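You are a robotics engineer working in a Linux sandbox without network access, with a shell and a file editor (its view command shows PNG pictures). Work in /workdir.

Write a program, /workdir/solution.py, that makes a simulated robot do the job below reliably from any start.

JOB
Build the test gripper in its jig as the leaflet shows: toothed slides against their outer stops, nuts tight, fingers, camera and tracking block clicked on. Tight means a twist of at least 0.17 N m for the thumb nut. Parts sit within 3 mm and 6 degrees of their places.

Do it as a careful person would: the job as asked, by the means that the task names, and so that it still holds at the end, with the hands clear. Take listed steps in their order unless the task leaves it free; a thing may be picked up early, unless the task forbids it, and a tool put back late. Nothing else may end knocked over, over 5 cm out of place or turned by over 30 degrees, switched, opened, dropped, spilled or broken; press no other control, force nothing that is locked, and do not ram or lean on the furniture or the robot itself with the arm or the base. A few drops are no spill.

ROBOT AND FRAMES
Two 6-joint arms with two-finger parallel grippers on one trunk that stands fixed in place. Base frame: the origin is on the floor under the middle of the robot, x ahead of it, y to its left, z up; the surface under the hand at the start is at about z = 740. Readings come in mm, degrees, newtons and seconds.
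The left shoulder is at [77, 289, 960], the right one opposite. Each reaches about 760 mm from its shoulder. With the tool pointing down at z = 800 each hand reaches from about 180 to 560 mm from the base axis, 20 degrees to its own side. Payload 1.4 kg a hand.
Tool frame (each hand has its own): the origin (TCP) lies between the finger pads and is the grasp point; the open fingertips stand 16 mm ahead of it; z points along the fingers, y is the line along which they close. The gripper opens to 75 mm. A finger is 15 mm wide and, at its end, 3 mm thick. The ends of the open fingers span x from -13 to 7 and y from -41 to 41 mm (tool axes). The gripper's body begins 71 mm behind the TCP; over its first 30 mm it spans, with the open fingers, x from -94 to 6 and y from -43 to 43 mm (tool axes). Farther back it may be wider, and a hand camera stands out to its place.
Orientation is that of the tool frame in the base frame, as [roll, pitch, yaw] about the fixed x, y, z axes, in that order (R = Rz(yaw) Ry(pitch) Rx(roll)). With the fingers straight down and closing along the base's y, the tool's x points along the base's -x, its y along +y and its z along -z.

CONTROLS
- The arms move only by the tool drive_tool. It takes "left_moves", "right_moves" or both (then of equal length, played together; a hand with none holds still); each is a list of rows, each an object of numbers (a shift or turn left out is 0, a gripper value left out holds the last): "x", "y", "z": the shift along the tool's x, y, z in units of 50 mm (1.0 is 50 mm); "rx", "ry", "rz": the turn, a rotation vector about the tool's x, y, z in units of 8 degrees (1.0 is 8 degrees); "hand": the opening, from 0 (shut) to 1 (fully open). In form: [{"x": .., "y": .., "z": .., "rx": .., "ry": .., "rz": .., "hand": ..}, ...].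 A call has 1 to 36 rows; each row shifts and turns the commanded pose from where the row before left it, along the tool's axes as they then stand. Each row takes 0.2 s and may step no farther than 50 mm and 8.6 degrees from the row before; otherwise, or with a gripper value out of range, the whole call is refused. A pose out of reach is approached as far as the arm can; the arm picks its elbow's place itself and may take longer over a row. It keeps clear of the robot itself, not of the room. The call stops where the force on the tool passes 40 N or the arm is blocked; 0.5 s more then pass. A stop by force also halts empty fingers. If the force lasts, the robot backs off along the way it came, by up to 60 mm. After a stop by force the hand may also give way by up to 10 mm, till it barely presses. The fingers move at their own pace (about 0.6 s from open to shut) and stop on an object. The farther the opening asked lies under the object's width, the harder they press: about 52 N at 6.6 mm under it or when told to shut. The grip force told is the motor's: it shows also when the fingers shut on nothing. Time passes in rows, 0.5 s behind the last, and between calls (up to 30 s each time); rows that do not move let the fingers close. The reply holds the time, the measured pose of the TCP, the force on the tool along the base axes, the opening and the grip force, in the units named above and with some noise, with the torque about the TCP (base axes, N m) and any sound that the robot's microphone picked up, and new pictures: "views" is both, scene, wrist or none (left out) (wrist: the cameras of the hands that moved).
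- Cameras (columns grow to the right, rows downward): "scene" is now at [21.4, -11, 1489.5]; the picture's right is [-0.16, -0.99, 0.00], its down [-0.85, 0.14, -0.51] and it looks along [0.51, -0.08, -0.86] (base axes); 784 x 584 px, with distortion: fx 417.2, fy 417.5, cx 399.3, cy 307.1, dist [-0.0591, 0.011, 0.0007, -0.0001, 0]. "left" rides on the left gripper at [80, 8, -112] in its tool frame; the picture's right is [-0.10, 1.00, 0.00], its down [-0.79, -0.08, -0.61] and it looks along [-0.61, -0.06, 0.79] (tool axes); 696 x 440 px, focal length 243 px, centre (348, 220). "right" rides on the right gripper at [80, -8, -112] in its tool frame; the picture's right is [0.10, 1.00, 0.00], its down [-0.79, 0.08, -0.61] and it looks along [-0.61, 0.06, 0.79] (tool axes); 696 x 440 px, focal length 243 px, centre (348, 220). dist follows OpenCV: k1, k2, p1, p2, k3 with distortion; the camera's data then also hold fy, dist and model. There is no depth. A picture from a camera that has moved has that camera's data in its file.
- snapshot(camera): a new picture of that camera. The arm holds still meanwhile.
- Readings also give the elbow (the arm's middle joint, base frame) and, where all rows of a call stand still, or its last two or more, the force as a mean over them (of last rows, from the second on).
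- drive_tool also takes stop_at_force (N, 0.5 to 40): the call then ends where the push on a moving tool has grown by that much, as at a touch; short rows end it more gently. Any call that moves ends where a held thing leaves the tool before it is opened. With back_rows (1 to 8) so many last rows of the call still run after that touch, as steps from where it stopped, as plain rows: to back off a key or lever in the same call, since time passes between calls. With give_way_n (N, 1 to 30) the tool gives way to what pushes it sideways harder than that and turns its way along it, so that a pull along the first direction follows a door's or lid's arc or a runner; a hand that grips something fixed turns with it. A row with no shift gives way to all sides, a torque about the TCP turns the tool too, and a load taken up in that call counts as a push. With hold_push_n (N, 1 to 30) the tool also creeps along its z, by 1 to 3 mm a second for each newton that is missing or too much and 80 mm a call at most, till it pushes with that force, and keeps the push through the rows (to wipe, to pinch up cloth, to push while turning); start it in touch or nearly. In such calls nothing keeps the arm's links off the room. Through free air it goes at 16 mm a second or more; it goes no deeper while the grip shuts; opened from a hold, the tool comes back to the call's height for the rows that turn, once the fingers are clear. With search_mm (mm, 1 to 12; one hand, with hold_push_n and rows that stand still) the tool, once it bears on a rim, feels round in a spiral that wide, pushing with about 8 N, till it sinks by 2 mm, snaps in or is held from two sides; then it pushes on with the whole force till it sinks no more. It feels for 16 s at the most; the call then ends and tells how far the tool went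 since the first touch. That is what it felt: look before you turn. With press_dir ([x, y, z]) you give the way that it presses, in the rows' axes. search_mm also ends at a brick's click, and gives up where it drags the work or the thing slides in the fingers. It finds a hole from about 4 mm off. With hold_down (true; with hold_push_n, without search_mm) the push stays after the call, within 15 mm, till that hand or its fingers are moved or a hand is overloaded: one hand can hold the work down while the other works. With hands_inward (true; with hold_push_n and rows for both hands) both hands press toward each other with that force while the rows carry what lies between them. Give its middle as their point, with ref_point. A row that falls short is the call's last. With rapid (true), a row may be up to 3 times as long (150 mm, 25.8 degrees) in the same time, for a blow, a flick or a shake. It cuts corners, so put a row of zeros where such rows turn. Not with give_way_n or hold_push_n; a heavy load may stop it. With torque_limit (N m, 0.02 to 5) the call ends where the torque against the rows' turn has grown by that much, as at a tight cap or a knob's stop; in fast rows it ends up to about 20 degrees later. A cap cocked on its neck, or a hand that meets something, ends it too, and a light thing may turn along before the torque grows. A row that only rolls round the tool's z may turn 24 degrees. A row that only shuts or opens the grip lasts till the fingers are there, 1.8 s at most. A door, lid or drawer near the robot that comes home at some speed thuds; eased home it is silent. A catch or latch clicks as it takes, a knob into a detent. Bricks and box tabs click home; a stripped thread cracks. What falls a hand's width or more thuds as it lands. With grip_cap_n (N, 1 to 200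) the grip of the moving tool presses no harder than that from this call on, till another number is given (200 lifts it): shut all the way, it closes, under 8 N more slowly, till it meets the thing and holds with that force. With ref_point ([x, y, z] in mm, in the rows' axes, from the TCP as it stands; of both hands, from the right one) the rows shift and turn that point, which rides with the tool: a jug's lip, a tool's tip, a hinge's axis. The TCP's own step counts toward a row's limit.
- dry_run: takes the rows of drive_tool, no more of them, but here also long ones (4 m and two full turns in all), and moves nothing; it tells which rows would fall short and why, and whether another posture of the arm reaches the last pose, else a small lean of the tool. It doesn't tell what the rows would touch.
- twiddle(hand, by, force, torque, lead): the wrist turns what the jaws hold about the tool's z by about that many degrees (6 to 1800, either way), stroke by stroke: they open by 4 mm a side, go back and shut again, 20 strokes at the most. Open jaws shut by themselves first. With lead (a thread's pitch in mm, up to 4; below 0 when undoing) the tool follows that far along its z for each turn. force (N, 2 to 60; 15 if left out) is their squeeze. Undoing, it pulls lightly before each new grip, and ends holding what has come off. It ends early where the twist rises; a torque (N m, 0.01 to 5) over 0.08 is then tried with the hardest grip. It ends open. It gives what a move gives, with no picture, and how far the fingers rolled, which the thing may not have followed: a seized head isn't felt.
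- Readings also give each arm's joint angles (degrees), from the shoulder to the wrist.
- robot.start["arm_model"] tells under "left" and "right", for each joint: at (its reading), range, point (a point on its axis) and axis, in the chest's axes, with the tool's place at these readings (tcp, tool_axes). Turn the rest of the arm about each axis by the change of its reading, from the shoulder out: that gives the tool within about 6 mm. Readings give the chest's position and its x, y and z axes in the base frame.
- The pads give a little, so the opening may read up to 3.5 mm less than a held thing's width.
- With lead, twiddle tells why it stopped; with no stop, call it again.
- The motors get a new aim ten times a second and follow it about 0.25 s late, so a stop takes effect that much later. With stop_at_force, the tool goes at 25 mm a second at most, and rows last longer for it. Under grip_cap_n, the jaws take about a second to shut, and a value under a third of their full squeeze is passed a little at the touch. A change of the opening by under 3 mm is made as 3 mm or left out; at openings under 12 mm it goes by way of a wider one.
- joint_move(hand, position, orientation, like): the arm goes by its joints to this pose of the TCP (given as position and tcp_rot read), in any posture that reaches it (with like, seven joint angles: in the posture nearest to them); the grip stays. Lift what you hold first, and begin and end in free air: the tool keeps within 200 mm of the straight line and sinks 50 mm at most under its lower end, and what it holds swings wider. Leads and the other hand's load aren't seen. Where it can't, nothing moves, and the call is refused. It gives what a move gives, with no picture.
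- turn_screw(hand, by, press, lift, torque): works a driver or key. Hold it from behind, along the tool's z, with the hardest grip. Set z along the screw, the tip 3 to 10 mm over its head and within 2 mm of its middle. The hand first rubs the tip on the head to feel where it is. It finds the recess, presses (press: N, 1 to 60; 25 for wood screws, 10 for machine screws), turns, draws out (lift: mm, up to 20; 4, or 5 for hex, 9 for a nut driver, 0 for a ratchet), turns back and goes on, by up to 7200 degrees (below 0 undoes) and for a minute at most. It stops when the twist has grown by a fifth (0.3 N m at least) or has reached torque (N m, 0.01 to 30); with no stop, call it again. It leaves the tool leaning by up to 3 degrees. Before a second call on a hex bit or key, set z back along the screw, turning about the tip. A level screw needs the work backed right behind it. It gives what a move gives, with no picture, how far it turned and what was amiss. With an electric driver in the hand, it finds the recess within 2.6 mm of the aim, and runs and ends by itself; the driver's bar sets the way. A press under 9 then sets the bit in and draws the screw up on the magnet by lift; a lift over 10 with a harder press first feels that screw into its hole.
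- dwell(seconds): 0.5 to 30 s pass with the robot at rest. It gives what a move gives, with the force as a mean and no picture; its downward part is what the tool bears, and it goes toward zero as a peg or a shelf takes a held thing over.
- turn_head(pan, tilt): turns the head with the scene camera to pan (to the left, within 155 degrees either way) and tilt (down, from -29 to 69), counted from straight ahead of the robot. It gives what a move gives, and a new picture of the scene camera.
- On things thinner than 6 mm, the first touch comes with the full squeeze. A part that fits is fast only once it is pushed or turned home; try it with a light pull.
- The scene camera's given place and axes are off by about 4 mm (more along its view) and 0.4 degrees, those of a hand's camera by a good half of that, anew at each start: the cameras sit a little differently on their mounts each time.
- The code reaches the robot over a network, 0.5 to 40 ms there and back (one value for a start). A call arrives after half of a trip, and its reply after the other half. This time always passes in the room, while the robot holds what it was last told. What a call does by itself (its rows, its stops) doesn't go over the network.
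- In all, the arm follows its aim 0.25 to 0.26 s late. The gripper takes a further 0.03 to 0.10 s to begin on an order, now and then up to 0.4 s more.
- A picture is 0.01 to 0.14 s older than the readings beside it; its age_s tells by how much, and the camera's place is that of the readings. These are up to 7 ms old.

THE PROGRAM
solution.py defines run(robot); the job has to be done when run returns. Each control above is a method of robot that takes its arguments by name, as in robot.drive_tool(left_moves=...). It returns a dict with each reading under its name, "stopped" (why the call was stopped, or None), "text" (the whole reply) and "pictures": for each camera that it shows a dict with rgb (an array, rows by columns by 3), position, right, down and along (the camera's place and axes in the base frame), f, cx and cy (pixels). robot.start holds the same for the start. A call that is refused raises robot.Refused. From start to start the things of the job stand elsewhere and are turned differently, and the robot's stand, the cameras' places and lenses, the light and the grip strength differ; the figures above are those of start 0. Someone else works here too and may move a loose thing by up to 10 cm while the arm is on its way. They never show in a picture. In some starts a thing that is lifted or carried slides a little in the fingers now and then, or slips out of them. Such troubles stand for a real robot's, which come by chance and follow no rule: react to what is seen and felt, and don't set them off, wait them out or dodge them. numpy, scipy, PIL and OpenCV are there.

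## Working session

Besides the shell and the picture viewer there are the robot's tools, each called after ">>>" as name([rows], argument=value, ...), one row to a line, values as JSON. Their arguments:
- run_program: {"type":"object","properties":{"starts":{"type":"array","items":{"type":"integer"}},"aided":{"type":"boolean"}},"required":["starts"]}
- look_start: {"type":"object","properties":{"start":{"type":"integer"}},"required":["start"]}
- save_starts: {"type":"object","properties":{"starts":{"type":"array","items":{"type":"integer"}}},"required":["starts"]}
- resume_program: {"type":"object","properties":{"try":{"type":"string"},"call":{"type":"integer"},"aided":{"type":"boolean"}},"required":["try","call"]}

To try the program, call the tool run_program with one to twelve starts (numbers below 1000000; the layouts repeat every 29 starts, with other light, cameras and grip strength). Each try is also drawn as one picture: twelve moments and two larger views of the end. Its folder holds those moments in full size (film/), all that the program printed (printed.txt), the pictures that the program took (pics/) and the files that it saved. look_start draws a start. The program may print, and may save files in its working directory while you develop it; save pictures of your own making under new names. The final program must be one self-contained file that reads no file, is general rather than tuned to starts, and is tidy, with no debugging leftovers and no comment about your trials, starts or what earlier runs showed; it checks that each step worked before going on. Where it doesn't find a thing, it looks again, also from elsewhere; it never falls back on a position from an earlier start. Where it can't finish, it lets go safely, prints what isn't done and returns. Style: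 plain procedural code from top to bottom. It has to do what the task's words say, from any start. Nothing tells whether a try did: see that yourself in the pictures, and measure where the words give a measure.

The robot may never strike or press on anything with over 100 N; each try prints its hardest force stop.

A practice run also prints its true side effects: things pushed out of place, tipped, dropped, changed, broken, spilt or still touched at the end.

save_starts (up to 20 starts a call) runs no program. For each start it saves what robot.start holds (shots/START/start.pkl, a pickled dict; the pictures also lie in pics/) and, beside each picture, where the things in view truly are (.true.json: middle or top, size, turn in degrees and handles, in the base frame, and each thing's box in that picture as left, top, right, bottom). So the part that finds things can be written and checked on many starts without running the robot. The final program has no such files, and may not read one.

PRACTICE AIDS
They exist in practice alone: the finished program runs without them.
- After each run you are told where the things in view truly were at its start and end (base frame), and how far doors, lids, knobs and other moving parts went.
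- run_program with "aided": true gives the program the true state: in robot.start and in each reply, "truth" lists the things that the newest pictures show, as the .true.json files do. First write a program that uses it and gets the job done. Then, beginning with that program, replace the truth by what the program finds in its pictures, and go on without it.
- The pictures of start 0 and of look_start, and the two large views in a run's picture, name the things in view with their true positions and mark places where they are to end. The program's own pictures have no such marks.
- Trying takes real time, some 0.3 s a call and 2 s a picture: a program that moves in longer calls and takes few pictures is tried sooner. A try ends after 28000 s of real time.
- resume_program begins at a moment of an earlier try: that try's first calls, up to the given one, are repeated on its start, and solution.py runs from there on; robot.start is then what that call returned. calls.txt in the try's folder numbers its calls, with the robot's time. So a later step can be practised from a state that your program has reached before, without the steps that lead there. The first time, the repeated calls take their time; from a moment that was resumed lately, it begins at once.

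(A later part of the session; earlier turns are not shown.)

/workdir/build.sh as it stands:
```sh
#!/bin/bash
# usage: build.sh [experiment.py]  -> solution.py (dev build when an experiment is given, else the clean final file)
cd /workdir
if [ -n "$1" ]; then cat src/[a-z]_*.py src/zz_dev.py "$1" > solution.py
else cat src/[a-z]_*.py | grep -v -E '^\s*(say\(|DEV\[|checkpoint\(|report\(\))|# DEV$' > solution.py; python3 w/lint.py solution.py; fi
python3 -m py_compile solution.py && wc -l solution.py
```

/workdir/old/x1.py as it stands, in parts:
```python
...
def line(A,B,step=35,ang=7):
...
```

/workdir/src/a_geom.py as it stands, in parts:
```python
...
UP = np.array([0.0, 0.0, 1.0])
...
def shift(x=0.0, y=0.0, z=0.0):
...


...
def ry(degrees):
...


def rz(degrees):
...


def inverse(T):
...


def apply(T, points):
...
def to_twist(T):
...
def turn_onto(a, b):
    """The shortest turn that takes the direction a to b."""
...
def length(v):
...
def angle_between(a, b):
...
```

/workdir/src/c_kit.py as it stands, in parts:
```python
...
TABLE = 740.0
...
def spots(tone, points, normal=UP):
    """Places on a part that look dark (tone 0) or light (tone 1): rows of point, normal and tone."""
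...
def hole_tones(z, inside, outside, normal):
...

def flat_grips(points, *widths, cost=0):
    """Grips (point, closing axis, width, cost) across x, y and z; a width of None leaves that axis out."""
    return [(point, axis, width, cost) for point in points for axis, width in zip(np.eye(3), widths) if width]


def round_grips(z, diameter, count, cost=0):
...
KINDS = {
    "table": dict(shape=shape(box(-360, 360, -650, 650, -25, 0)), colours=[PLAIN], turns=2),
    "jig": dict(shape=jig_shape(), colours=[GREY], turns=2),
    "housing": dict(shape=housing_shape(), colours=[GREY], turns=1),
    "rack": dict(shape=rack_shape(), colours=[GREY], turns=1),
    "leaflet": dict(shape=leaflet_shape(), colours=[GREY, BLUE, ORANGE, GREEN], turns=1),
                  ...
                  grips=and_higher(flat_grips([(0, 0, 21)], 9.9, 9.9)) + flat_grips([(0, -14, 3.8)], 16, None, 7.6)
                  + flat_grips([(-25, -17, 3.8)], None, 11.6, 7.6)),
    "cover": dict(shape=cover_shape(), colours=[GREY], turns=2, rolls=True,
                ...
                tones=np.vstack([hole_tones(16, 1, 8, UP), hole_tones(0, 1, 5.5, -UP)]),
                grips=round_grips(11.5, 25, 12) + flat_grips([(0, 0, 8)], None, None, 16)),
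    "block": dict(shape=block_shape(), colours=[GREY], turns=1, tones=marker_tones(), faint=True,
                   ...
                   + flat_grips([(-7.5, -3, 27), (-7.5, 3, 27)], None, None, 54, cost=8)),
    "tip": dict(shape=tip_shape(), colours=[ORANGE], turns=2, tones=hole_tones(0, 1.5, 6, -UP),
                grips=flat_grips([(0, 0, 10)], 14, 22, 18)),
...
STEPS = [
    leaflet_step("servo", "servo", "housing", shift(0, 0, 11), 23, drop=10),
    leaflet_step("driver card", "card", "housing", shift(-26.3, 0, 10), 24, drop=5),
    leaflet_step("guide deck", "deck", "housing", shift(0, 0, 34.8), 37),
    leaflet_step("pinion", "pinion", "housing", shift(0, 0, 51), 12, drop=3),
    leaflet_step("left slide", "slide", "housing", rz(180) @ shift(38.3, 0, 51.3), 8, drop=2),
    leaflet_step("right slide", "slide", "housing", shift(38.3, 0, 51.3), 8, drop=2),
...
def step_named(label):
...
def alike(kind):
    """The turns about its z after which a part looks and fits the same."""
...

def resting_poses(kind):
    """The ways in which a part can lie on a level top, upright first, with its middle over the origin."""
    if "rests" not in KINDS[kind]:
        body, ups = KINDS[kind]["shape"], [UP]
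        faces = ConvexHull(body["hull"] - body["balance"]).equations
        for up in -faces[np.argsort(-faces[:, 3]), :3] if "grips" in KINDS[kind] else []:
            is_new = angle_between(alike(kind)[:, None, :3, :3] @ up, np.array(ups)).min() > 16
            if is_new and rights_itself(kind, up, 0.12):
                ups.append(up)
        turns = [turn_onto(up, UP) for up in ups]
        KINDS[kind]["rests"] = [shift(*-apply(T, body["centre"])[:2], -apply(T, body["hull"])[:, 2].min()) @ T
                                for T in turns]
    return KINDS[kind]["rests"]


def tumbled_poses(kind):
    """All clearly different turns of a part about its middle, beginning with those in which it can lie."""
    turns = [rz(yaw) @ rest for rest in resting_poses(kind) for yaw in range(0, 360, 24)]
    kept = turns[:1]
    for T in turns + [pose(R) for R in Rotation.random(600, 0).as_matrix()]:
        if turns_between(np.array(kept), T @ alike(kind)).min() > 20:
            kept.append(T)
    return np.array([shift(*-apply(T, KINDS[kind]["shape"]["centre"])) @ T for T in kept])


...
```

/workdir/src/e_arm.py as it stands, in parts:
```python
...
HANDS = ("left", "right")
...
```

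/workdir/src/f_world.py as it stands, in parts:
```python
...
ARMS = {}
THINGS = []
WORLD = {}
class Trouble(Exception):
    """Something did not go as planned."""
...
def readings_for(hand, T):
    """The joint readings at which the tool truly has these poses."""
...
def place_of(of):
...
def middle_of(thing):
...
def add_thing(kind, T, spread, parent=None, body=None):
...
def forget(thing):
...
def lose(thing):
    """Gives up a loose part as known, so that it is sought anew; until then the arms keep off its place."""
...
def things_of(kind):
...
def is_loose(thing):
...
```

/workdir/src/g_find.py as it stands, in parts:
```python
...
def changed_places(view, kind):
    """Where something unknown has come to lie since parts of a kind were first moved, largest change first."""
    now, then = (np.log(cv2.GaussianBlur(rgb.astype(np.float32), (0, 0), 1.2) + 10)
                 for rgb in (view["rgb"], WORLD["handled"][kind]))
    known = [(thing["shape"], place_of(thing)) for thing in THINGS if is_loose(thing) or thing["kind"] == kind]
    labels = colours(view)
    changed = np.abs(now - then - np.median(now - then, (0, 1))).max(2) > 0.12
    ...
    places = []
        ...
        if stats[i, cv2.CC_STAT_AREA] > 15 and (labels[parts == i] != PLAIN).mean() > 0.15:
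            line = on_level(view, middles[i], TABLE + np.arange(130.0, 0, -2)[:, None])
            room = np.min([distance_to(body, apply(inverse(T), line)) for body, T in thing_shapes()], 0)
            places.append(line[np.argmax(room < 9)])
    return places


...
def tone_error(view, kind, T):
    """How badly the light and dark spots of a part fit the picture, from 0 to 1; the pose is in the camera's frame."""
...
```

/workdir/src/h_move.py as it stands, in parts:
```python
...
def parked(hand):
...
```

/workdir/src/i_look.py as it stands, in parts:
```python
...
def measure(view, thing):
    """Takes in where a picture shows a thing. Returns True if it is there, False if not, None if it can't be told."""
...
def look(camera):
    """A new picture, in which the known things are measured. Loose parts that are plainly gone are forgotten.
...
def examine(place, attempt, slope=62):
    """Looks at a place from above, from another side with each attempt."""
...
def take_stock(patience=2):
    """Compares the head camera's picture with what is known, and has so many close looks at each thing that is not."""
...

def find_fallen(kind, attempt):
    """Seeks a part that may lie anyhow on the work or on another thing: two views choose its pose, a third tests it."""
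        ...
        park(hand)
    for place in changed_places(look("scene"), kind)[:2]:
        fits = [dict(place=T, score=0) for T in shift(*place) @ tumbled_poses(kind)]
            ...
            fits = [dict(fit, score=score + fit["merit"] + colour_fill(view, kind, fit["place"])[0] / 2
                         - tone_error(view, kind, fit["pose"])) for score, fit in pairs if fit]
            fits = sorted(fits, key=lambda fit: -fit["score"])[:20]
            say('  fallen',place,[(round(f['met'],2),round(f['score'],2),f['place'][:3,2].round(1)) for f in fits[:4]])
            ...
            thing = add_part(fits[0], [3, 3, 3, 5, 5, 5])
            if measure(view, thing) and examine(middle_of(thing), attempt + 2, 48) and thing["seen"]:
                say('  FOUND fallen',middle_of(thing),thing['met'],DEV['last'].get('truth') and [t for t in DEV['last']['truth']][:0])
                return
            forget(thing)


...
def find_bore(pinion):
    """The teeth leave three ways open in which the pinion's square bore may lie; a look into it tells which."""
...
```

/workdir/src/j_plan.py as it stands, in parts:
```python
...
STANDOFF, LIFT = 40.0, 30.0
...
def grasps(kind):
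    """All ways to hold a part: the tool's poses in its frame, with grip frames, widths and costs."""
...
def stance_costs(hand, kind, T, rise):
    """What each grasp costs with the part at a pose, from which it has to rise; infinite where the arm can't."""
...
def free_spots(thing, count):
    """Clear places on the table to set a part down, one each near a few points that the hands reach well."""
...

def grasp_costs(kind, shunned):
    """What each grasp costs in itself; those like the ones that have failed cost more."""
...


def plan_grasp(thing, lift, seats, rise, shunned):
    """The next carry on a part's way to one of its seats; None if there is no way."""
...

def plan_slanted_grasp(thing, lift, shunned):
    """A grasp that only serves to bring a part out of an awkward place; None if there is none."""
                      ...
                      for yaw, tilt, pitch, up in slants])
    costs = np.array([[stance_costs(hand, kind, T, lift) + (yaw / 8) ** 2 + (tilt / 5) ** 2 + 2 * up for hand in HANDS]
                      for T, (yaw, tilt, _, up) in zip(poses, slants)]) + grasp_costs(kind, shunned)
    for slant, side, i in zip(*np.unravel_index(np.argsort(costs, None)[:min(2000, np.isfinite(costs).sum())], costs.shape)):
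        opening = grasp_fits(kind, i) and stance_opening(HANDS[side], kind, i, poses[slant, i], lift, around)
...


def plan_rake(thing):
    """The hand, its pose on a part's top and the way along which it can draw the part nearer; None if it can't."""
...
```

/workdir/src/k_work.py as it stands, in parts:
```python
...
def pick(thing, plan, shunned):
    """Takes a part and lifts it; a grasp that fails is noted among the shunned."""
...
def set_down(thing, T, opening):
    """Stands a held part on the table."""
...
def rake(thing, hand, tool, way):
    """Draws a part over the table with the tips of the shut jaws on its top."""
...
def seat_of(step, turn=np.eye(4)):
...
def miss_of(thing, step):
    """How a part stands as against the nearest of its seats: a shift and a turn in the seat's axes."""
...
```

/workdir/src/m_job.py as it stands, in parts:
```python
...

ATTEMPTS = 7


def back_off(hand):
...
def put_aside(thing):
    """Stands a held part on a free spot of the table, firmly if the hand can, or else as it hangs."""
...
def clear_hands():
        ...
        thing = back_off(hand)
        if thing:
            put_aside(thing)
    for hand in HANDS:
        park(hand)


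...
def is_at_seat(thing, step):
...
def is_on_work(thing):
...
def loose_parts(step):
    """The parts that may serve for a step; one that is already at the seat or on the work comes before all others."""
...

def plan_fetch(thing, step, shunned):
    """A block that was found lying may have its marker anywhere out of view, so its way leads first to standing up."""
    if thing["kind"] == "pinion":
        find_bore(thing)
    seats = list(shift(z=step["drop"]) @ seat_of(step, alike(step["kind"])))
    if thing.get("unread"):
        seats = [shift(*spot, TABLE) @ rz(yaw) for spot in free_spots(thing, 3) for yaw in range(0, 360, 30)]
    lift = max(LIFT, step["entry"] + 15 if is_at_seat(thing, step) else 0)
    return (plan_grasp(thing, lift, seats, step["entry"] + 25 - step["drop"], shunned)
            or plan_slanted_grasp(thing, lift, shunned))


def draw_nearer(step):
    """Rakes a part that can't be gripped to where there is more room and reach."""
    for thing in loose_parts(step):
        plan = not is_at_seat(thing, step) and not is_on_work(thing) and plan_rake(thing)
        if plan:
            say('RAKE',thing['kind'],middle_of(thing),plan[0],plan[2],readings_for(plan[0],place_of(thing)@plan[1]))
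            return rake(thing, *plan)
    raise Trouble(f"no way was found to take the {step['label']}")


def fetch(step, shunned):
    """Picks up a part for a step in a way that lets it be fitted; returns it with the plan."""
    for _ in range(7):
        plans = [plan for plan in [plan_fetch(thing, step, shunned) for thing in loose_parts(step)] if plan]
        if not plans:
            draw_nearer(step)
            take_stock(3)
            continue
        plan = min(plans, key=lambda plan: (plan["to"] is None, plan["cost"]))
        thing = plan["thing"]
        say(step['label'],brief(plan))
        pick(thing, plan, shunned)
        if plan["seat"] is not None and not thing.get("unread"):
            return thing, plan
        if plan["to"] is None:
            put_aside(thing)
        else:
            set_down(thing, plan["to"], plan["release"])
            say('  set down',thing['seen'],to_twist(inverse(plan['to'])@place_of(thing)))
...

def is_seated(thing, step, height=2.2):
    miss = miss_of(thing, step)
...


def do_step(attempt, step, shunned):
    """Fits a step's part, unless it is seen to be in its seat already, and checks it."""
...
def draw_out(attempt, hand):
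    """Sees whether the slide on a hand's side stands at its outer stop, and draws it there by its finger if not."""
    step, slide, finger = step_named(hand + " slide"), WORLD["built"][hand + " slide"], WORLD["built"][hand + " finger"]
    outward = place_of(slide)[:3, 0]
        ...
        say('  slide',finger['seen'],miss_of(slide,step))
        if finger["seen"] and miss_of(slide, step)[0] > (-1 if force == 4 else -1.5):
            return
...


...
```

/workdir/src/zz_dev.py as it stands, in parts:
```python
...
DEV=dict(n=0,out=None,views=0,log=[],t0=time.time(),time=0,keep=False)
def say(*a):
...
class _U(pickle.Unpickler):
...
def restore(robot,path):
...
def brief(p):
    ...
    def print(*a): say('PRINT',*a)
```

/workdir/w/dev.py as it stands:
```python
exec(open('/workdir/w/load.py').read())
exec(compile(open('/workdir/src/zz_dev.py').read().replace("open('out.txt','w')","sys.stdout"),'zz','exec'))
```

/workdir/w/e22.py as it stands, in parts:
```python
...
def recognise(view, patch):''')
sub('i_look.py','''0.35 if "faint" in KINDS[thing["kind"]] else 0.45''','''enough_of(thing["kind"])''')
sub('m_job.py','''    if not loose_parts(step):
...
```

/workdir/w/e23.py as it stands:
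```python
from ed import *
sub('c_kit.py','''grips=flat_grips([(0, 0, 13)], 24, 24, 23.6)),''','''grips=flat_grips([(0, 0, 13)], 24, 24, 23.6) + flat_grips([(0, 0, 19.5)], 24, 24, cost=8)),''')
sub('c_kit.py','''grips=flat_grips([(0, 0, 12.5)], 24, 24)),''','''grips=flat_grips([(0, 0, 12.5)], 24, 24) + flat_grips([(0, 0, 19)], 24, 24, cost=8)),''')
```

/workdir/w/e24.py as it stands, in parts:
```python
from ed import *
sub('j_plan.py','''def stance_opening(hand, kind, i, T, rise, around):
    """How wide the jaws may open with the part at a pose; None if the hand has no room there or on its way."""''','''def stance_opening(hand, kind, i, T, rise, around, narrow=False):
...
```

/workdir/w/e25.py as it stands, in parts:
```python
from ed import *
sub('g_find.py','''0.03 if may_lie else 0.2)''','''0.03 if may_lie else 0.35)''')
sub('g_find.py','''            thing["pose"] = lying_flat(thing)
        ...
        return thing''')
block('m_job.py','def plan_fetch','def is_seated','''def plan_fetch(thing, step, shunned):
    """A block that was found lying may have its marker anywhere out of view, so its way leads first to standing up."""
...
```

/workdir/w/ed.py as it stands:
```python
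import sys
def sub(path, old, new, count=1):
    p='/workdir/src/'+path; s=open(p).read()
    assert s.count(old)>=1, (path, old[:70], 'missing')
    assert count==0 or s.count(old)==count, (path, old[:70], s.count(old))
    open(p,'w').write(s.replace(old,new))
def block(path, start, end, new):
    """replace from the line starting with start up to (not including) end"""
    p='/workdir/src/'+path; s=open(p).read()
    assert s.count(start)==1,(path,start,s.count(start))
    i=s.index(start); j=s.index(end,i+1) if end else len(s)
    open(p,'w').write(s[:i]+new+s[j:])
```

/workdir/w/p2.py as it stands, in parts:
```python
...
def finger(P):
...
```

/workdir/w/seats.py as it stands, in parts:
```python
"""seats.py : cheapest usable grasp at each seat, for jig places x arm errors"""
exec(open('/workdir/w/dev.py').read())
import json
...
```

```bash
cd /workdir && cp -r src old/src_ctx11 && cd w && cat > e1.py <<'EOF'
from ed import *
sub('c_kit.py','''def tumbled_poses(kind):''','''def tipped_poses(kind, rest, tilt):
    """The poses on a level top, tilted so far from a way of lying, from which a part falls back into it."""
    body, poses = KINDS[kind]["shape"], []
    for side in range(0, 360, 30) if tilt else [0]:
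        turns = rz(side) @ ry(np.linspace(0, 1.2 * tilt, 7)) @ rz(-side) @ rest
        if np.diff(apply(turns, body["hull"] - body["balance"] )[..., 2].min(1) - turns[:, 2, 3]).max() <= 0:
            poses.append(standing(kind, turns[5]))
    return poses


def tumbled_poses(kind):'''.replace('"] )','"])'))
sub('c_kit.py','''def resting_poses(kind):
    """The ways in which a part can lie on a level top, upright first, with its middle over the origin."""''','''def standing(kind, T):
    """A part turned as at a pose, with its middle over the origin and its lowest point level with it."""
    body = KINDS[kind]["shape"]
    return shift(*-apply(T, body["centre"])[:2], -apply(T, body["hull"])[:, 2].min()) @ T


def resting_poses(kind):
    """The ways in which a part can lie on a level top, upright first."""''')
sub('c_kit.py','''        turns = [turn_onto(up, UP) for up in ups]
        KINDS[kind]["rests"] = [shift(*-apply(T, body["centre"])[:2], -apply(T, body["hull"])[:, 2].min()) @ T
                                for T in turns]
''','''        KINDS[kind]["rests"] = [standing(kind, turn_onto(up, UP)) for up in ups]
''')
sub('j_plan.py','''def plan_slanted_grasp(''','''def plan_topple(thing, lift, shunned):
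    """A carry after which a part comes to rest more nearly upright, if need be by tipping over; None if none does."""
    kind, start = thing["kind"], place_of(thing)
    rests = [rest for rest in sorted(resting_poses(kind), key=lambda rest: -rest[2, 2])
             if angle_between(rest[:3, 2], UP) < angle_between(start[:3, 2], UP) - 30]
    if rests and plan_grasp(thing, lift, [start], lift, shunned):
        for rest, tilt, spot in itertools.product(rests, (0, 25, 45, 65), free_spots(thing, 1)):
            ends = [shift(*spot, TABLE) @ rz(yaw) @ T for T in tipped_poses(kind, rest, tilt) for yaw in range(0, 360, 30)]
            plan = ends and plan_grasp(thing, lift, ends, LIFT, shunned)
            if plan:
                return plan
    return None


def plan_slanted_grasp(''')
EOF
python3 e1.py && cat > top.py <<'EOF'
exec(open('/workdir/w/dev.py').read())
restore(None,'/workdir/runs/055_start42/ck_s9.pkl')
for t in list(THINGS):
    if is_loose(t): forget(t)
for h in HANDS: ARMS[h]['q']=parked(h)
print(middle_of(WORLD['housing']))
kinds=sys.argv[1:] or ['nut','cover','slide','deck','servo','card','pinion','tip','finger','camera']
for kind in kinds:
    step=[s for s in STEPS if s['kind']==kind][0]
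    built=dict(WORLD['built']); keep=list(THINGS)
    for s in STEPS[STEPS.index(step):]:
        if s['label'] in WORLD['built']: forget(WORLD['built'].pop(s['label']))
    if step['on'] not in WORLD['built']:
        WORLD['built'][step['on']]=add_thing('finger',STEPS[11]['seat'],[1]*6,WORLD['built']['left slide'])
    for rest in resting_poses(kind):
        t=add_thing(kind,shift(400,150,TABLE)@rz(40)@rest,[1]*6)
        seats=list(shift(z=step["drop"]) @ seat_of(step, alike(step["kind"])))
        t0=time.time(); p=plan_grasp(t,LIFT,seats,step['entry']+25-step['drop'],[]); t1=time.time()
        if p: print(kind,rest[2,:3].round(2),'chain',round(float(p['cost'])),round(t1-t0,1),flush=True)
        else:
            p=plan_topple(t,LIFT,[]); print(kind,rest[2,:3].round(2),'NO CHAIN',round(t1-t0,1),'topple',p and (p['to'][2,:3].round(2),brief(p)),round(time.time()-t1,1),flush=True)
        forget(t)
    WORLD['built']=built; THINGS[:]=keep
EOF
sed -n 63,68p ../src/a_geom.py; timeout 560 python3 top.py
```

```text
def apply(T, points):
    if T.ndim == 2:
        return np.asarray(points) @ T[:3, :3].T + T[:3, 3]
    return np.asarray(points) @ np.swapaxes(T[..., :3, :3], -1, -2) + T[..., None, :3, 3]


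[544.1  -71.24 778.68]
nut [0. 0. 1.] chain 37 0.6
nut [ 0.  0. -1.] NO CHAIN 1.9 topple None 22.0
nut [-0.55  0.55  0.63] chain 36 0.3
nut [ 0.71 -0.71  0.  ] chain 55 0.8
cover [0. 0. 1.] chain 41 0.6
cover [ 0.  0. -1.] NO CHAIN 2.1 topple (array([ 0.,  0., -1.]), 'plan left regrasp cost 51.0 w 20.0 38.0 38.0 grip [  0. -38.   2.] tcp [ -0.  -36.5  -6. ] lean 0 q [ 9. 51. 83. 46. 91. 38.]') 35.4
slide [0. 0. 1.] chain 46 0.2
slide [ 0.    0.7  -0.71] NO CHAIN 0.7 topple None 0.8
slide [ 0.38 -0.93  0.  ] NO CHAIN 0.8 topple (array([-0.35, -0.61,  0.71]), 'plan left seat cost 35.6 w 7.6 25.6 25.6 grip [-25.  -17.    3.8] tcp [-27.87 -24.62   3.8 ] lean 48 q [ 65.  59.  81.  43. 139. -16.]') 9.4
slide [-0.99  0.   -0.15] NO CHAIN 0.7 topple (array([-0.61,  0.35,  0.71]), 'plan left seat cost 33.3 w 7.6 25.6 25.6 grip [-25.  -17.    3.8] tcp [-27.71 -13.7    3.8 ] lean 45 q [ 62.  61.  72.  48. 136.   1.]') 9.4
deck [0. 0. 1.] chain 38 0.1
deck [ 0.  0. -1.] NO CHAIN 1.0 topple (array([ 0.91, -0.  ,  0.42]), 'plan right seat cost 62.5 w 54 72 72 grip [28.  0. 15.] tcp [38.15  0.    5.24] lean 75 q [18. 72. 71. 72. 17. 48.]') 12.7
deck [-0.45 -0.89 -0.  ] chain 43 0.0
deck [-0.45  0.89 -0.  ] NO CHAIN 1.4 topple (array([0.  , 0.42, 0.91]), 'plan left seat cost 41.2 w 20 38 38 grip [ 0. 38. 15.] tcp [-0.  46.  13.5] lean 65 q [ 23.  34. 132. -26.  34. -46.]') 2.5
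deck [0. 1. 0.] NO CHAIN 1.3 topple (array([0.  , 0.42, 0.91]), 'plan left seat cost 38.2 w 20 38 38 grip [ 0. 38. 15.] tcp [-0.   46.14 14.91] lean 55 q [ 26.  30. 127. -10.  43. -50.]') 2.7
deck [1. 0. 0.] chain 35 0.0
servo [0. 0. 1.] chain 53 0.1
servo [0. 1. 0.] chain 76 1.6
servo [ 0. -1.  0.] chain 51 1.4
servo [1. 0. 0.] chain 36 0.0
servo [-1.  0.  0.] chain 49 0.0
servo [-0.54  0.   -0.84] chain 53 1.4
card [0. 0. 1.] chain 46 0.2
card [-0.99  0.    0.12] chain 59 0.0
card [ 0.  0. -1.] NO CHAIN 0.4 topple None 0.4
pinion [0. 0. 1.] chain 38 0.3
pinion [ 0.61  0.61 -0.51] NO CHAIN 1.5 topple (array([0.35, 0.61, 0.71]), 'plan left seat cost 42.3 w 28 35 46 grip [0.  0.  3.6] tcp [5.5  9.53 2.1 ] lean 45 q [ 32.  48.  93.  37.  45. -89.]') 9.2
pinion [ 0.22 -0.84 -0.5 ] NO CHAIN 1.5 topple (array([ 0.35, -0.61,  0.71]), 'plan left seat cost 47.3 w 28 40 46 grip [0.  0.  3.6] tcp [  6.76 -11.71   7.51] lean 35 q [26. 54. 91. 38. 55. 83.]') 9.0
pinion [-0.84  0.22 -0.5 ] NO CHAIN 1.4 topple (array([-0.61,  0.35,  0.71]), 'plan left seat cost 42.2 w 28 40 46 grip [0.  0.  3.6] tcp [-9.53  5.5   2.1 ] lean 45 q [ 49.  33. 132. -28. 104.  13.]') 8.8
pinion [ 0.  0. -1.] NO CHAIN 1.5 topple (array([-0.84,  0.22, -0.5 ]), 'plan left seat cost 38.7 w 28 46 35 grip [0.  0.  3.6] tcp [-5.89  3.4  -5.18] lean 32 q [ 63.  55.  85.  42. 122. -62.]') 13.6
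tip [0. 0. 1.] chain 53 0.1
tip [1. 0. 0.] chain 53 0.0
tip [ 0.  0. -1.] NO CHAIN 1.4 topple (array([ 0.91, -0.  , -0.42]), 'plan left seat cost 40.9 w 22 40 40 grip [ 0.  0. 10.] tcp [ 5.7  -0.   -2.87] lean 35 q [ 36.  46.  94.  37.  55. -84.]') 10.3
tip [ 0. -1.  0.] chain 51 0.9
finger [0. 0. 1.] chain 41 0.2
finger [-0.  1. -0.] chain 56 0.1
finger [ 0. -1.  0.] chain 81 0.9
finger [0.99 0.   0.12] chain 61 1.1
finger [-0.94  0.   -0.35] NO CHAIN 1.7 topple (array([-0.42,  0.  ,  0.91]), 'plan left seat cost 40.7 w 16.0 34.0 34.0 grip [0.  0.  8.5] tcp [-11.09   0.     8.93] lean 55 q [ 62.  51.  92.  39. 146.  92.]') 2.7
camera [0. 0. 1.] chain 37 0.1
camera [0. 1. 0.] chain 51 0.7
camera [ 0.  0. -1.] chain 75 0.7
camera [ 0.43  0.43 -0.79] chain 58 0.7
```

```bash
cd /workdir/w && cat > e2.py <<'EOF'
from ed import *
sub('c_kit.py','''                  + flat_grips([(-25, -17, 3.8)], None, 11.6, 7.6)),''','''                  + flat_grips([(-25, -17, 3.8)], None, 11.6, 7.6) + flat_grips([(0, 1, 3.8)], 16, cost=6)),''')
sub('c_kit.py','''grips=round_grips(11.5, 25, 12) + flat_grips''','''grips=round_grips(11.5, 25, 12) + round_grips(7.5, 25, 4, 12) + flat_grips''')
sub('c_kit.py','''def flat_grips(''','''def tip_tones():
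    inside = [(x, y, 0) for x in (-3, 3) for y in (-6, -2, 2, 6)]
    rim = [(x, y, 0) for x in (-5.8, 5.8) for y in (-5, 0, 5)] + [(x, y, 0) for x in (-2, 2) for y in (-9.8, 9.8)]
    return np.vstack([spots(0, inside, -UP), spots(1, rim, -UP), spots(1, np.array(inside + rim) + 18 * UP)])


def flat_grips(''')
sub('c_kit.py','tones=hole_tones(0, 1.5, 6, -UP),','tones=tip_tones(),')
block('j_plan.py','def grasp_costs(','def plan_grasp(','''def grasp_costs(kind, shunned, slant=np.eye(4)):
    """What each grasp costs in itself; those like the ones that have failed cost more."""
    data = grasps(kind)
    axes = (slant @ data["tools"])[:, :3, 1:3].swapaxes(1, 2)
    return data["costs"] + sum(15 * (angle_between(axes, tool[:3, 1:3].T).max(1) < 25) for tool in shunned)


''')
sub('j_plan.py','''    costs = np.array([[stance_costs(hand, kind, T, lift) + (yaw / 8) ** 2 + (tilt / 5) ** 2 + 2 * up for hand in HANDS]
                      for T, (yaw, tilt, _, up) in zip(poses, slants)]) + grasp_costs(kind, shunned)
''','''    costs = np.array([[stance_costs(hand, kind, T, lift) for hand in HANDS] for T in poses])
    for row, T, (yaw, tilt, _, up) in zip(costs, poses, slants):
        row += grasp_costs(kind, shunned, inverse(place_of(thing)) @ T) + (yaw / 8) ** 2 + (tilt / 5) ** 2 + 2 * up
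''')
block('m_job.py','def plan_fetch(','def is_seated(','''def plan_fetch(thing, step, shunned):
    """The next carry on a part's way. A block that lies may have its marker anywhere, so it is first stood up."""
    if thing["kind"] == "pinion":
        find_bore(thing)
    seats = list(shift(z=step["drop"]) @ seat_of(step, alike(step["kind"])))
    lift = max(LIFT, step["entry"] + 15 if is_at_seat(thing, step) else 0)
    plan = not thing.get("unread") and plan_grasp(thing, lift, seats, step["entry"] + 25 - step["drop"], shunned)
    if plan:
        return dict(plan, fits=plan["seat"] is not None)
    return plan_topple(thing, lift, shunned) or plan_slanted_grasp(thing, lift, shunned)


def draw_nearer(step):
    """Rakes a part that is hard to grip to where there is more room and reach; returns whether it could."""
    for thing in loose_parts(step):
        plan = not is_at_seat(thing, step) and not is_on_work(thing) and plan_rake(thing)
        if plan:
            say('RAKE',thing['kind'],middle_of(thing),plan[0],plan[2],readings_for(plan[0],place_of(thing)@plan[1]))
            rake(thing, *plan)
            take_stock(3)
            return True
    return False


def fetch(step, shunned):
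    """Picks up a part for a step in a way that lets it be fitted; returns it with the plan."""
    for _ in range(7):
        plans = [plan for plan in [plan_fetch(thing, step, shunned) for thing in loose_parts(step)] if plan]
        if all(plan["to"] is None and plan["cost"] > AWKWARD for plan in plans) and draw_nearer(step):
            continue
        if not plans:
            raise Trouble(f"no way was found to take the {step['label']}")
        plan = min(plans, key=lambda plan: (plan["to"] is None, plan["cost"]))
        thing = plan["thing"]
        say(step['label'],brief(plan))
        pick(thing, plan, shunned)
        if plan.get("fits"):
            return thing, plan
        if plan["to"] is None:
            put_aside(thing)
        else:
            set_down(thing, plan["to"], plan["release"])
            say('  set down',thing['seen'],to_twist(inverse(plan['to'])@place_of(thing)))
        if not thing["seen"] or plan["seat"] is not None:
            lose(thing)
            take_stock(3)
    raise Trouble(f"the {step['label']} could not be brought into a fit hold")


''')
sub('m_job.py','''ATTEMPTS = 7
''','''ATTEMPTS = 7
AWKWARD = 45.0  # the cost of a slanted grasp from which on the part is rather raked
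''')
sub('m_job.py','''        if thing:
            put_aside(thing)
    for hand''','''        if thing:
            put_aside(thing)
            lose(thing)
    for hand''')
EOF
python3 e2.py; grep -n "grips\|grasps" ../src/l_nuts.py; grep -h "SLANT" ../runs/05[035]_*/out.txt | cut -c1-90; timeout 500 python3 top.py nut slide; cd ..; H=tip HALF=22 python3 w/rec.py 56_5 13 472 66 1253; cat src/l_nuts.py
```

```text
[95 t192 r184] driver card plan right SLANT cost 13.3 w 30 48 None grip [-2.  0. 35.] tcp 
[857 t1592 r1109] right fingertip plan left SLANT cost 15.9 w 22 40 None grip [ 0.  0. 10.
[234 t419 r417] cover plan right SLANT cost 24.5 w 22.7 40.7 None grip [ 0.  0. 15.] tcp [
[940 t1773 r1534] right fingertip plan left SLANT cost 20.1 w 14 32 None grip [ 0.  0. 10.
[767 t1431 r1209] tracking block plan right SLANT cost 21.2 w 24.0 42.0 None grip [ 0.  0.
[870 t1613 r1351] wrist camera plan right SLANT cost 6.3 w 24 42 None grip [ 0.   0.  12.5
[887 t1642 r1368] wrist camera plan left SLANT cost 1.1 w 24 42 None grip [ 0.   0.  12.5]
[904 t1676 r1384] wrist camera plan left SLANT cost 1.1 w 24 42 None grip [ 0.   0.  12.5]
[920 t1701 r1399] wrist camera plan left SLANT cost 1.1 w 24 42 None grip [ 0.   0.  12.5]
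[936 t1726 r1413] wrist camera plan left SLANT cost 1.3 w 24 42 None grip [ 0.   0.  12.5]
[953 t1752 r1427] wrist camera plan left SLANT cost 1.3 w 24 42 None grip [ 0.   0.  12.5]
[973 t1786 r1443] wrist camera plan left SLANT cost 1.3 w 24 42 None grip [ 0.   0.  12.5]
[988 t1812 r1459] wrist camera plan left SLANT cost 1.3 w 24 42 None grip [ 0.   0.  12.5]
[1004 t1837 r1474] wrist camera plan left SLANT cost 1.3 w 24 42 None grip [ 0.   0.  12.5
[1021 t1864 r1489] wrist camera plan left SLANT cost 1.3 w 24 42 None grip [ 0.   0.  12.5
[1038 t1890 r1504] wrist camera plan left SLANT cost 1.3 w 24 42 None grip [ 0.   0.  12.5
[1053 t1912 r1517] wrist camera plan left SLANT cost 1.3 w 24 42 None grip [ 0.   0.  12.5
[1073 t1945 r1533] wrist camera plan left SLANT cost 1.3 w 24 42 None grip [ 0.   0.  12.5
[1090 t1975 r1548] wrist camera plan left SLANT cost 3.1 w 24 42 None grip [ 0.   0.  12.5
[1108 t2004 r1562] wrist camera plan left SLANT cost 3.1 w 24 42 None grip [ 0.   0.  12.5
[1125 t2030 r1575] wrist camera plan left SLANT cost 3.1 w 24 42 None grip [ 0.   0.  12.5
[1140 t2052 r1589] wrist camera plan left SLANT cost 1.3 w 24 42 None grip [ 0.   0.  12.5
[1154 t2072 r1600] wrist camera plan left SLANT cost 3.1 w 24 42 None grip [ 0.   0.  12.5
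[1171 t2099 r1614] wrist camera plan left SLANT cost 1.3 w 24 42 None grip [ 0.   0.  12.5
[1190 t2133 r1628] wrist camera plan left SLANT cost 1.3 w 24 42 None grip [ 0.   0.  12.5
[1210 t2168 r1644] wrist camera plan left SLANT cost 3.1 w 24 42 None grip [ 0.   0.  12.5
[1227 t2194 r1657] wrist camera plan left SLANT cost 3.1 w 24 42 None grip [ 0.   0.  12.5
[1246 t2224 r1672] wrist camera plan left SLANT cost 1.3 w 24 42 None grip [ 0.   0.  12.5
[1263 t2250 r1685] wrist camera plan left SLANT cost 1.3 w 24 42 None grip [ 0.   0.  12.5
[1282 t2282 r1701] wrist camera plan left SLANT cost 3.1 w 24 42 None grip [ 0.   0.  12.5
[1297 t2308 r1714] wrist camera plan left SLANT cost 3.1 w 24 42 None grip [ 0.   0.  12.5
[1312 t2332 r1728] wrist camera plan left SLANT cost 3.1 w 24 42 None grip [ 0.   0.  12.5
[1329 t2366 r1745] wrist camera plan left SLANT cost 1.3 w 24 42 None grip [ 0.   0.  12.5
[1346 t2392 r1758] wrist camera plan right SLANT cost 1.4 w 24 42 None grip [ 0.   0.  12.
[1364 t2432 r1776] wrist camera plan left SLANT cost 1.1 w 24 42 None grip [ 0.   0.  12.5
[1383 t2468 r1792] wrist camera plan left SLANT cost 1.3 w 24 42 None grip [ 0.   0.  12.5
[1400 t2498 r1805] wrist camera plan left SLANT cost 1.4 w 24 42 None grip [ 0.   0.  12.5
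[1415 t2520 r1817] wrist camera plan left SLANT cost 3.1 w 24 42 None grip [ 0.   0.  12.5
[1432 t2545 r1830] wrist camera plan left SLANT cost 3.1 w 24 42 None grip [ 0.   0.  12.5
[1449 t2572 r1842] wrist camera plan left SLANT cost 3.1 w 24 42 None grip [ 0.   0.  12.5
[1466 t2598 r1855] wrist camera plan left SLANT cost 1.3 w 24 42 None grip [ 0.   0.  12.5
[1486 t2632 r1871] wrist camera plan left SLANT cost 1.4 w 24 42 None grip [ 0.   0.  12.5
[1503 t2662 r1884] wrist camera plan left SLANT cost 3.1 w 24 42 None grip [ 0.   0.  12.5
[1518 t2684 r1896] wrist camera plan left SLANT cost 3.1 w 24 42 None grip [ 0.   0.  12.5
[1535 t2710 r1909] wrist camera plan left SLANT cost 3.1 w 24 42 None grip [ 0.   0.  12.5
[1554 t2740 r1924] wrist camera plan left SLANT cost 3.1 w 24 42 None grip [ 0.   0.  12.5
[1571 t2766 r1937] wrist camera plan left SLANT cost 3.1 w 24 42 None grip [ 0.   0.  12.5
[658 t1262 r1119] tracking block plan left SLANT cost 28.2 w 24.0 42.0 None grip [ 0.  0. 
[708 t1320 r1041] right finger plan right SLANT cost 36.9 w 18.2 36.2 None grip [0.  3.  8
[233 t390 r362] cover plan left SLANT cost 29.7 w 22.7 40.7 None grip [ 0.  0. 15.] tcp [-
[819 t1543 r1239] right fingertip plan right SLANT cost 35.6 w 22 40 None grip [ 0.  0. 10
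[776 t1482 r1160] tracking block plan right SLANT cost 36.4 w 24.0 42.0 None grip [ 0.   0
[626 t1145 r938] tracking block plan left SLANT cost 28.5 w 24.0 42.0 None grip [ 0.  0. 1
[544.1  -71.24 778.68]
nut [0. 0. 1.] chain 37 0.7
nut [ 0.  0. -1.] NO CHAIN 2.2 topple (array([ 0.56, -0.72, -0.41]), 'plan left seat cost 57.7 w 25 43 43 grip [0.  0.  7.5] tcp [ 0.31 -0.31 -3.59] lean 56 q [ 62.  45. 106.  14. 145.  63.]') 13.8
nut [-0.55  0.55  0.63] chain 36 0.3
nut [ 0.71 -0.71  0.  ] chain 55 0.7
slide [0. 0. 1.] chain 46 0.3
slide [ 0.    0.7  -0.71] NO CHAIN 0.7 topple (array([0.45, 0.78, 0.42]), 'plan left seat cost 52.2 w 16.0 34.0 34.0 grip [0.  1.  3.8] tcp [-0.    9.78 -3.  ] lean 62 q [ 27.  36. 129. -25.  38. -75.]') 12.7
slide [ 0.38 -0.93  0.  ] NO CHAIN 0.7 topple (array([-0.35, -0.61,  0.71]), 'plan left seat cost 35.6 w 7.6 25.6 25.6 grip [-25.  -17.    3.8] tcp [-27.87 -24.62   3.8 ] lean 48 q [ 65.  59.  81.  43. 139. -16.]') 9.4
slide [-0.99  0.   -0.15] NO CHAIN 0.7 topple (array([-0.61,  0.35,  0.71]), 'plan left seat cost 33.3 w 7.6 25.6 25.6 grip [-25.  -17.    3.8] tcp [-27.71 -13.7    3.8 ] lean 45 q [ 62.  61.  72.  48. 136.   1.]') 8.6
1253 tip [ 0. -0. -1.] met 0.87 merit 0.87 ov 0.97 te 0.03 len 145 -> 1.80
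1253 tip [-0. -0. -1.] met 0.86 merit 0.80 ov 0.97 te 0.03 len 145 -> 1.72
1253 tip [-0. -1.  0.] met 0.74 merit 0.74 ov 0.92 te 0.02 len 122 -> 1.64
1253 tip [-0. -1.  0.] met 0.70 merit 0.65 ov 0.89 te 0.02 len 122 -> 1.51
1253 tip [-0. -0.  1.] met 0.87 merit 0.87 ov 0.97 te 0.34 len 121 -> 1.34
[1235 t0 r1]   recognise [472.  66. 750.] 433 [4] -> ('tip', array([ 0.,  0., -1.])) 0.4
# ---------------------------------------------------------------------------
# The thumb nuts: a leaning hand turns them stroke by stroke about their studs
# ---------------------------------------------------------------------------

STROKE_STEP, NUT_OPENING, NUT_PITCH = 7.0, 41.0, 1.0
TIGHT_AFTER = {0.4: 1, 0.22: 3, 0.17: 8}  # so many strokes with such a twist, in N m as read, make a nut tight


def plan_strokes(nut, step):
    """The hand and the tool's poses on the seated nut, in clockwise order, of the longest free stroke."""
    around, choices = thing_shapes(nut) + WORLD["clutter"], []
    for hand, lean in itertools.product(HANDS, range(10, 61, 10)):
        tools = rz(-np.arange(0, 480, STROKE_STEP)) @ shift(z=14) @ ry(180 - lean) @ shift(1.5, 0, -11)
        q, count = readings_for(hand, seat_of(step, tools)), 0
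        for i in range(len(tools)):
            free = (joint_room(q[i]) > 7 and q[i, 2] > 55 and trunk_room(hand, q[i]) > 10
                    and clearance(arm_shapes(hand, q[i], NUT_OPENING), around, 2.5) >= 2.5)
            count = min(count + 1, 18) if free else 0
            if count > 3:
                cost = lean / 10 - count + np.maximum(80 - q[i + 1 - count:i + 1, 2], 0).mean() / 8
                choices.append((cost, hand, tools[i + 1 - count:i + 1]))
    if not choices:
        raise Trouble(f"there is no room to turn the {step['label']}")
    return min(choices, key=lambda choice: choice[0])[1:]


def stroke(nut, step, hand, tools):
    """Grips the nut and turns it, lets go and swings back over it; returns the twist at the stroke's end."""
    arm, seat = ARMS[hand], shift(z=max(0.0, miss_of(nut, step)[2])) @ seat_of(step)
    move(hand, [readings_for(hand, seat @ tools[0]) - arm["lag"]], NEAR)
    note_lag(hand, 0.4)
    set_jaws(hand, 0)
    gripped = abs(arm["opening"] - 24) < 3
    reply = drive(hand, readings_for(hand, seat @ tools), TRAVEL) if gripped else None
    turned = np.argmin([gap(seat @ tool, place_of(hand))[1] for tool in tools])
    set_jaws(hand, NUT_OPENING)
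    move(hand, readings_for(hand, shift(z=10) @ seat @ tools[turned::-1]) - arm["lag"], TRAVEL)
    if not gripped:
        raise Trouble(f"the jaws missed the {step['label']}")
    say('  stroke',turned,reply[hand + "_wrist_torque"],arm['lag'])
    return reply[hand + "_wrist_torque"][2]


def screw_down(nut, step):
    """Turns a nut that stands on its stud until it is down and tight."""
    hand, tools = plan_strokes(nut, step)
    park(OTHER[hand])
    first = shift(z=miss_of(nut, step)[2]) @ seat_of(step, tools[0])
    line_up(hand, shift(z=10) @ first, first, NUT_OPENING)
    per_stroke = NUT_PITCH * STROKE_STEP * (len(tools) - 1) / 360
    say('  strokes',hand,len(tools),angle_between(tools[0][:3,2],-UP),readings_for(hand,seat_of(step,tools[[0,-1]])))
    twists = []
    for count in range(int((miss_of(nut, step)[2] + 3) / per_stroke * 1.3) + 10):
        if count % 4 == 0:
            loosen(nut, np.eye(4), [0.2, 0.2, 0.3 + 4 * per_stroke, 0.5, 0.5, 0])
            look(hand)
            say('  nut',nut['seen'],miss_of(nut,step))
            if nut["seen"] is False or length(miss_of(nut, step)[:2]) > 3:
                raise Trouble(f"the {step['label']} is off its stud")
        twists.append(stroke(nut, step, hand, tools))
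        if any(np.sum(np.array(twists) > twist) >= strokes for twist, strokes in TIGHT_AFTER.items()):
            loosen(nut, np.eye(4), [0.2, 0.2, 1, 0.5, 0.5, 0])
            go_straight(hand, standoff(place_of(hand)))
            look(hand)
            return
    raise Trouble(f"the {step['label']} does not get tight")


def retighten(attempt):
    """The second nut may settle the stack under the first."""
    screw_down(WORLD["built"]["far thumb nut"], step_named("far thumb nut"))
```

```bash
cd /workdir/w && cat > e3.py <<'EOF'
from ed import *
sub('i_look.py','''                         - tone_error(view, kind, fit["pose"])) for score, fit in pairs if fit]
''','''                         - tone_error(view, kind, fit["pose"])) for score, fit in pairs if fit and is_new(fit)]
''')
sub('i_look.py','''            if measure(view, thing) and examine(middle_of(thing), attempt + 2, 48) and thing["seen"]:
                say('  FOUND fallen',middle_of(thing),thing['met'],DEV['last'].get('truth') and [t for t in DEV['last']['truth']][:0])
                return
            forget(thing)
''','''            if measure(view, thing):
                examine(middle_of(thing), attempt + 2, 48)
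                say('  FOUND fallen?',thing['seen'],middle_of(thing),thing['met'],place_of(thing)[2,:3])
                if thing["seen"]:
                    return
            forget(thing)
''')
sub('i_look.py','''def find_fallen(kind, attempt):''','''def is_new(fit):
    """Whether a fit shows another part than the known ones of its kind."""
    middle = apply(fit["place"], KINDS[fit["kind"]]["shape"]["centre"])
    return all(length(middle - middle_of(thing)) > 10 for thing in things_of(fit["kind"]))


def find_fallen(kind, attempt):''')
sub('i_look.py','changed_places(look("scene"), kind)[:2]','changed_places(look("scene"), kind)[:3]')
sub('g_find.py','''            places.append(line[np.argmax(room < 9)])
''','''            first, last = np.argmax(room < 9), np.argmax(room <= 0) - 4
            places += [line[first]] + [line[last]] * int(last > first + 8)
''')
sub('g_find.py','''    """Where something unknown has come to lie since parts of a kind were first moved, largest change first."""''','''    """Where something unknown may have come to lie since parts of a kind were first moved, largest change first."""''')
sub('g_find.py','np.arange(130.0, 0, -2)','np.arange(130.0, -3, -2)')
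sub('m_job.py','''    """Sees whether the slide on a hand's side stands at its outer stop, and draws it there by its finger if not."""
''','''    """Sees whether the finger on a hand's side wears its tip and its slide stands at the outer stop; if not, the tip
    is put on again and the slide is drawn out by the finger."""
    do_step(attempt, step_named(hand + " fingertip"), [])
''')
sub('m_job.py','''        if finger["seen"] and miss_of(slide, step)[0] >''','''        if WORLD["built"][hand + " fingertip"]["seen"] is False:
            forget(WORLD["built"].pop(hand + " fingertip"))
            raise Trouble(f"the {hand} fingertip is not seen on its finger")
        if finger["seen"] and miss_of(slide, step)[0] >''')
EOF
python3 e3.py; cd ..; grep -l "wrist camera plan left SLANT" runs/05[035]_*/out.txt; grep -h "look.*tip!" runs/05[035]_*/out.txt | head; ./build.sh x/sab.py
```

```text
runs/053_start54/out.txt
[56 t137 r119]   look right hous?31 jig?10 rack!14 slid!30 came?20 tip!13 nut!14 [1.32, 1.32] GONE ['nut', 'slide', 'tip']
[838 t1563 r1107]   look right tip!27 tip81 fing?32 fing46 nut78 cove51 nut58 deck60 came62 hous73 bloc90 jig?36 [4.5, 6.95] 
[834 t1528 r1375]   look right hous36 jig50 rack33 deck30 cove33 fing!59 fing20 came29 bloc47 tip20 tip!79 nut21 nut32 [7.75, 4.89] 
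[896 t1661 r1418]   look right nut80 tip!31 tip85 fing!27 fing79 cove62 deck58 bloc70 hous61 nut79 came73 jig61 rack65 [8.21, 8.33] 
[959 t1764 r1478]   look left nut86 tip!32 tip86 fing!30 fing90 cove75 deck61 came79 hous51 nut88 bloc86 jig55 rack68 [8.84, 8.87] 
[839 t1553 r1171]   look right tip!5 tip82 fing?18 fing47 nut81 cove57 nut73 came68 hous84 bloc89 jig?44 [4.55, 6.48] 
[929 t1670 r1270]   look right hous61 jig53 deck72 cove73 fing71 came76 bloc76 tip!76 tip74 nut83 nut77 [8.03, 7.91] 
[682 t1229 r1011]   look right tip!30 tip90 came86 slid73 nut88 cove68 nut85 slid56 deck64 hous73 jig53 bloc81 [6.8, 8.51] GONE ['tip']
[850 t1517 r1197]   look right hous58 jig67 rack68 deck63 cove60 fing!65 fing33 came70 bloc80 tip!89 tip27 nut80 nut57 [8.77, 8.14] 
[1090 t2046 r1520]   look right nut83 tip!24 fing!19 tip88 fing83 cove71 came78 deck68 hous56 nut87 jig54 bloc83 rack71 [8.56, 8.65] 
2889 solution.py
```

```bash
cd /workdir; for d in runs/05[035]_*; do awk '/CHECKPOINT s15/{f=1} f' $d/out.txt | grep -E "look (left|right)|slide|PRINT" | grep -E "tip[!?]|fing[!?]|plan|Trouble" | sed "s|^|$(basename $d) |" | cut -c1-170; done; cat tr
```

```text
050_start10 [841 t1552 r1165] right slide plan left seat cost 30.5 w 16.0 34.0 34.0 grip [-9.  0. 44.] tcp [-12.3    0.    46.71] lean 30 q [ 25.  47.  68.  51.  62. -65.
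050_start10 [854 t1577 r1180]   look left tip70 fing80 tip?38 nut77 cove74 nut83 fing81 deck70 hous68 jig49 came92 rack55 [7.99, 8.39] 
050_start20 [845 t1530 r1099] right slide plan right seat cost 31.4 w 16.0 34.0 34.0 grip [-9.  0. 44.] tcp [-5.7  -0.   46.71] lean 30 q [ 25.  49.  65.  54.  64. -60.]
050_start23 [903 t1671 r1200] right slide plan right seat cost 28.4 w 16.0 34.0 34.0 grip [-9.  0. 44.] tcp [-6.22 -0.   47.25] lean 20 q [ 22.  47.  67.  58.  70. -64.]
050_start24 [903 t1576 r1190] right slide plan left seat cost 33.0 w 16.0 34.0 34.0 grip [-9.  0. 44.] tcp [-12.72   0.    46.1 ] lean 40 q [ 28.  47.  72.  39.  55. -56.
050_start8 [828 t1546 r1096] right slide plan right seat cost 33.5 w 16.0 34.0 34.0 grip [-9.  0. 44.] tcp [-8.3   0.   48.21] lean 30 q [ 10.  51.  71.  48.  61. 103.]
050_start8 [833 t1555 r1100]   look right hous75 jig?38 cove52 fing46 fing?45 came52 bloc89 tip78 tip61 nut66 nut75 [6.81, 6.77] 
050_start8 [838 t1563 r1107]   look right tip!27 tip81 fing?32 fing46 nut78 cove51 nut58 deck60 came62 hous73 bloc90 jig?36 [4.5, 6.95] 
053_start29 [824 t1514 r1361] right slide plan right seat cost 33.8 w 8.1 26.1 26.1 grip [-9.  0. 44.] tcp [-9.   -6.8  52.78] lean 30 q [ 25.  40.  80.  29. 102.  27.]
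053_start29 [834 t1528 r1375]   look right hous36 jig50 rack33 deck30 cove33 fing!59 fing20 came29 bloc47 tip20 tip!79 nut21 nut32 [7.75, 4.89] 
053_start30 [1025 t1819 r1592] right slide plan left seat cost 32.7 w 16.0 34.0 34.0 grip [-9.  0. 44.] tcp [-12.3    0.    46.71] lean 30 q [ 29.  50.  62.  50.  61. -52
053_start30 [1038 t1846 r1607]   look left tip54 fing68 tip?40 nut76 cove70 nut81 fing57 deck66 hous65 jig47 came86 rack49 [7.28, 7.57] 
053_start31 [881 t1630 r1401] left slide plan right seat cost 34.2 w 8.1 26.1 26.1 grip [-9.  0. 44.] tcp [-9.    6.8  52.78] lean 30 q [ 32.  44.  72.  31. 104.  28.]
053_start31 [896 t1661 r1418]   look right nut80 tip!31 tip85 fing!27 fing79 cove62 deck58 bloc70 hous61 nut79 came73 jig61 rack65 [8.21, 8.33] 
053_start34 [946 t1737 r1463] right slide plan left seat cost 37.1 w 8.1 26.1 26.1 grip [-9.  0. 44.] tcp [-9.   -8.22 51.46] lean 40 q [ 38.  45.  75.  22. 114.  33.]
053_start34 [959 t1764 r1478]   look left nut86 tip!32 tip86 fing!30 fing90 cove75 deck61 came79 hous51 nut88 bloc86 jig55 rack68 [8.84, 8.87] 
053_start56 [787 t1513 r1331] right slide plan left seat cost 25.5 w 16.0 34.0 34.0 grip [-9.  0. 44.] tcp [-11.17   0.    47.68] lean 10 q [ 28.  41.  77.  59.  80. -62.
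055_start42 [825 t1527 r1156] right slide plan right seat cost 31.4 w 16.0 34.0 34.0 grip [-9.  0. 44.] tcp [-8.3   0.   48.21] lean 30 q [10. 54. 65. 54. 60. 98.]
055_start42 [828 t1533 r1158]   look right tip85 tip85 fing72 fing?43 nut80 cove63 nut70 deck83 came72 hous84 bloc88 jig48 [8.69, 8.73] 
055_start42 [839 t1553 r1171]   look right tip!5 tip82 fing?18 fing47 nut81 cove57 nut73 came68 hous84 bloc89 jig?44 [4.55, 6.48] 
055_start44 [890 t1623 r1171] left slide plan left seat cost 30.1 w 16.0 34.0 34.0 grip [-9.  0. 44.] tcp [-5.7  -0.   46.71] lean 30 q [ 18.  47.  69.  58.  62. -68.]
055_start45 [895 t1633 r1321] right slide plan right seat cost 25.6 w 16.0 34.0 34.0 grip [-9.  0. 44.] tcp [-9.78  0.   48.2 ] lean 10 q [ 12.  42.  78.  57.  83. 101.]
055_start45 [905 t1651 r1333]   look right tip83 tip?35 fing77 fing?28 nut68 cove58 nut71 deck60 bloc86 hous81 came65 jig?35 rack58 [8.01, 8.06] 
055_start46 [915 t1644 r1254] right slide plan right seat cost 30.6 w 16.0 34.0 34.0 grip [-9.  0. 44.] tcp [-5.7  -0.   46.71] lean 30 q [ 25.  47.  68.  51.  62. -65.]
055_start46 [929 t1670 r1270]   look right hous61 jig53 deck72 cove73 fing71 came76 bloc76 tip!76 tip74 nut83 nut77 [8.03, 7.91] 
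055_start48 [840 t1502 r1187] right slide plan right seat cost 34.7 w 8.1 26.1 26.1 grip [-9.  0. 44.] tcp [-9.   -6.8  52.78] lean 30 q [ 32.  46.  69.  35. 107.  27.]
055_start48 [850 t1517 r1197]   look right hous58 jig67 rack68 deck63 cove60 fing!65 fing33 came70 bloc80 tip!89 tip27 nut80 nut57 [8.77, 8.14] 
055_start83 [1080 t2030 r1508] right slide plan right seat cost 38.2 w 8.1 26.1 26.1 grip [-9.  0. 44.] tcp [-9.   -8.22 51.46] lean 40 q [ 24.  50.  69.  27. 107.  18.]
055_start83 [1090 t2046 r1520]   look right nut83 tip!24 fing!19 tip88 fing83 cove71 came78 deck68 hous56 nut87 jig54 bloc83 rack71 [8.56, 8.65] 
055_start86 [911 t1606 r1255] right slide plan right seat cost 31.5 w 16.0 34.0 34.0 grip [-9.  0. 44.] tcp [-5.7  -0.   46.71] lean 30 q [ 24.  49.  65.  54.  61. -64.]
#!/bin/bash
# tr RUN : troubles of each start of a run
for d in /workdir/runs/${1}_start*; do echo "== $(basename $d)"; grep -a 'PRINT\|Traceback\|Error\|CHECKPOINT\|  slide ' $d/out.txt | grep -v 'is in place' | awk '/CHECKPOINT/{c=$5; next} {print c, $0}' | sed -E 's/ r[0-9]+\]/]/; s/PRINT (Trouble: )?//; s/; the commanded pose.*//' | cut -c1-${2:-130}; done
```

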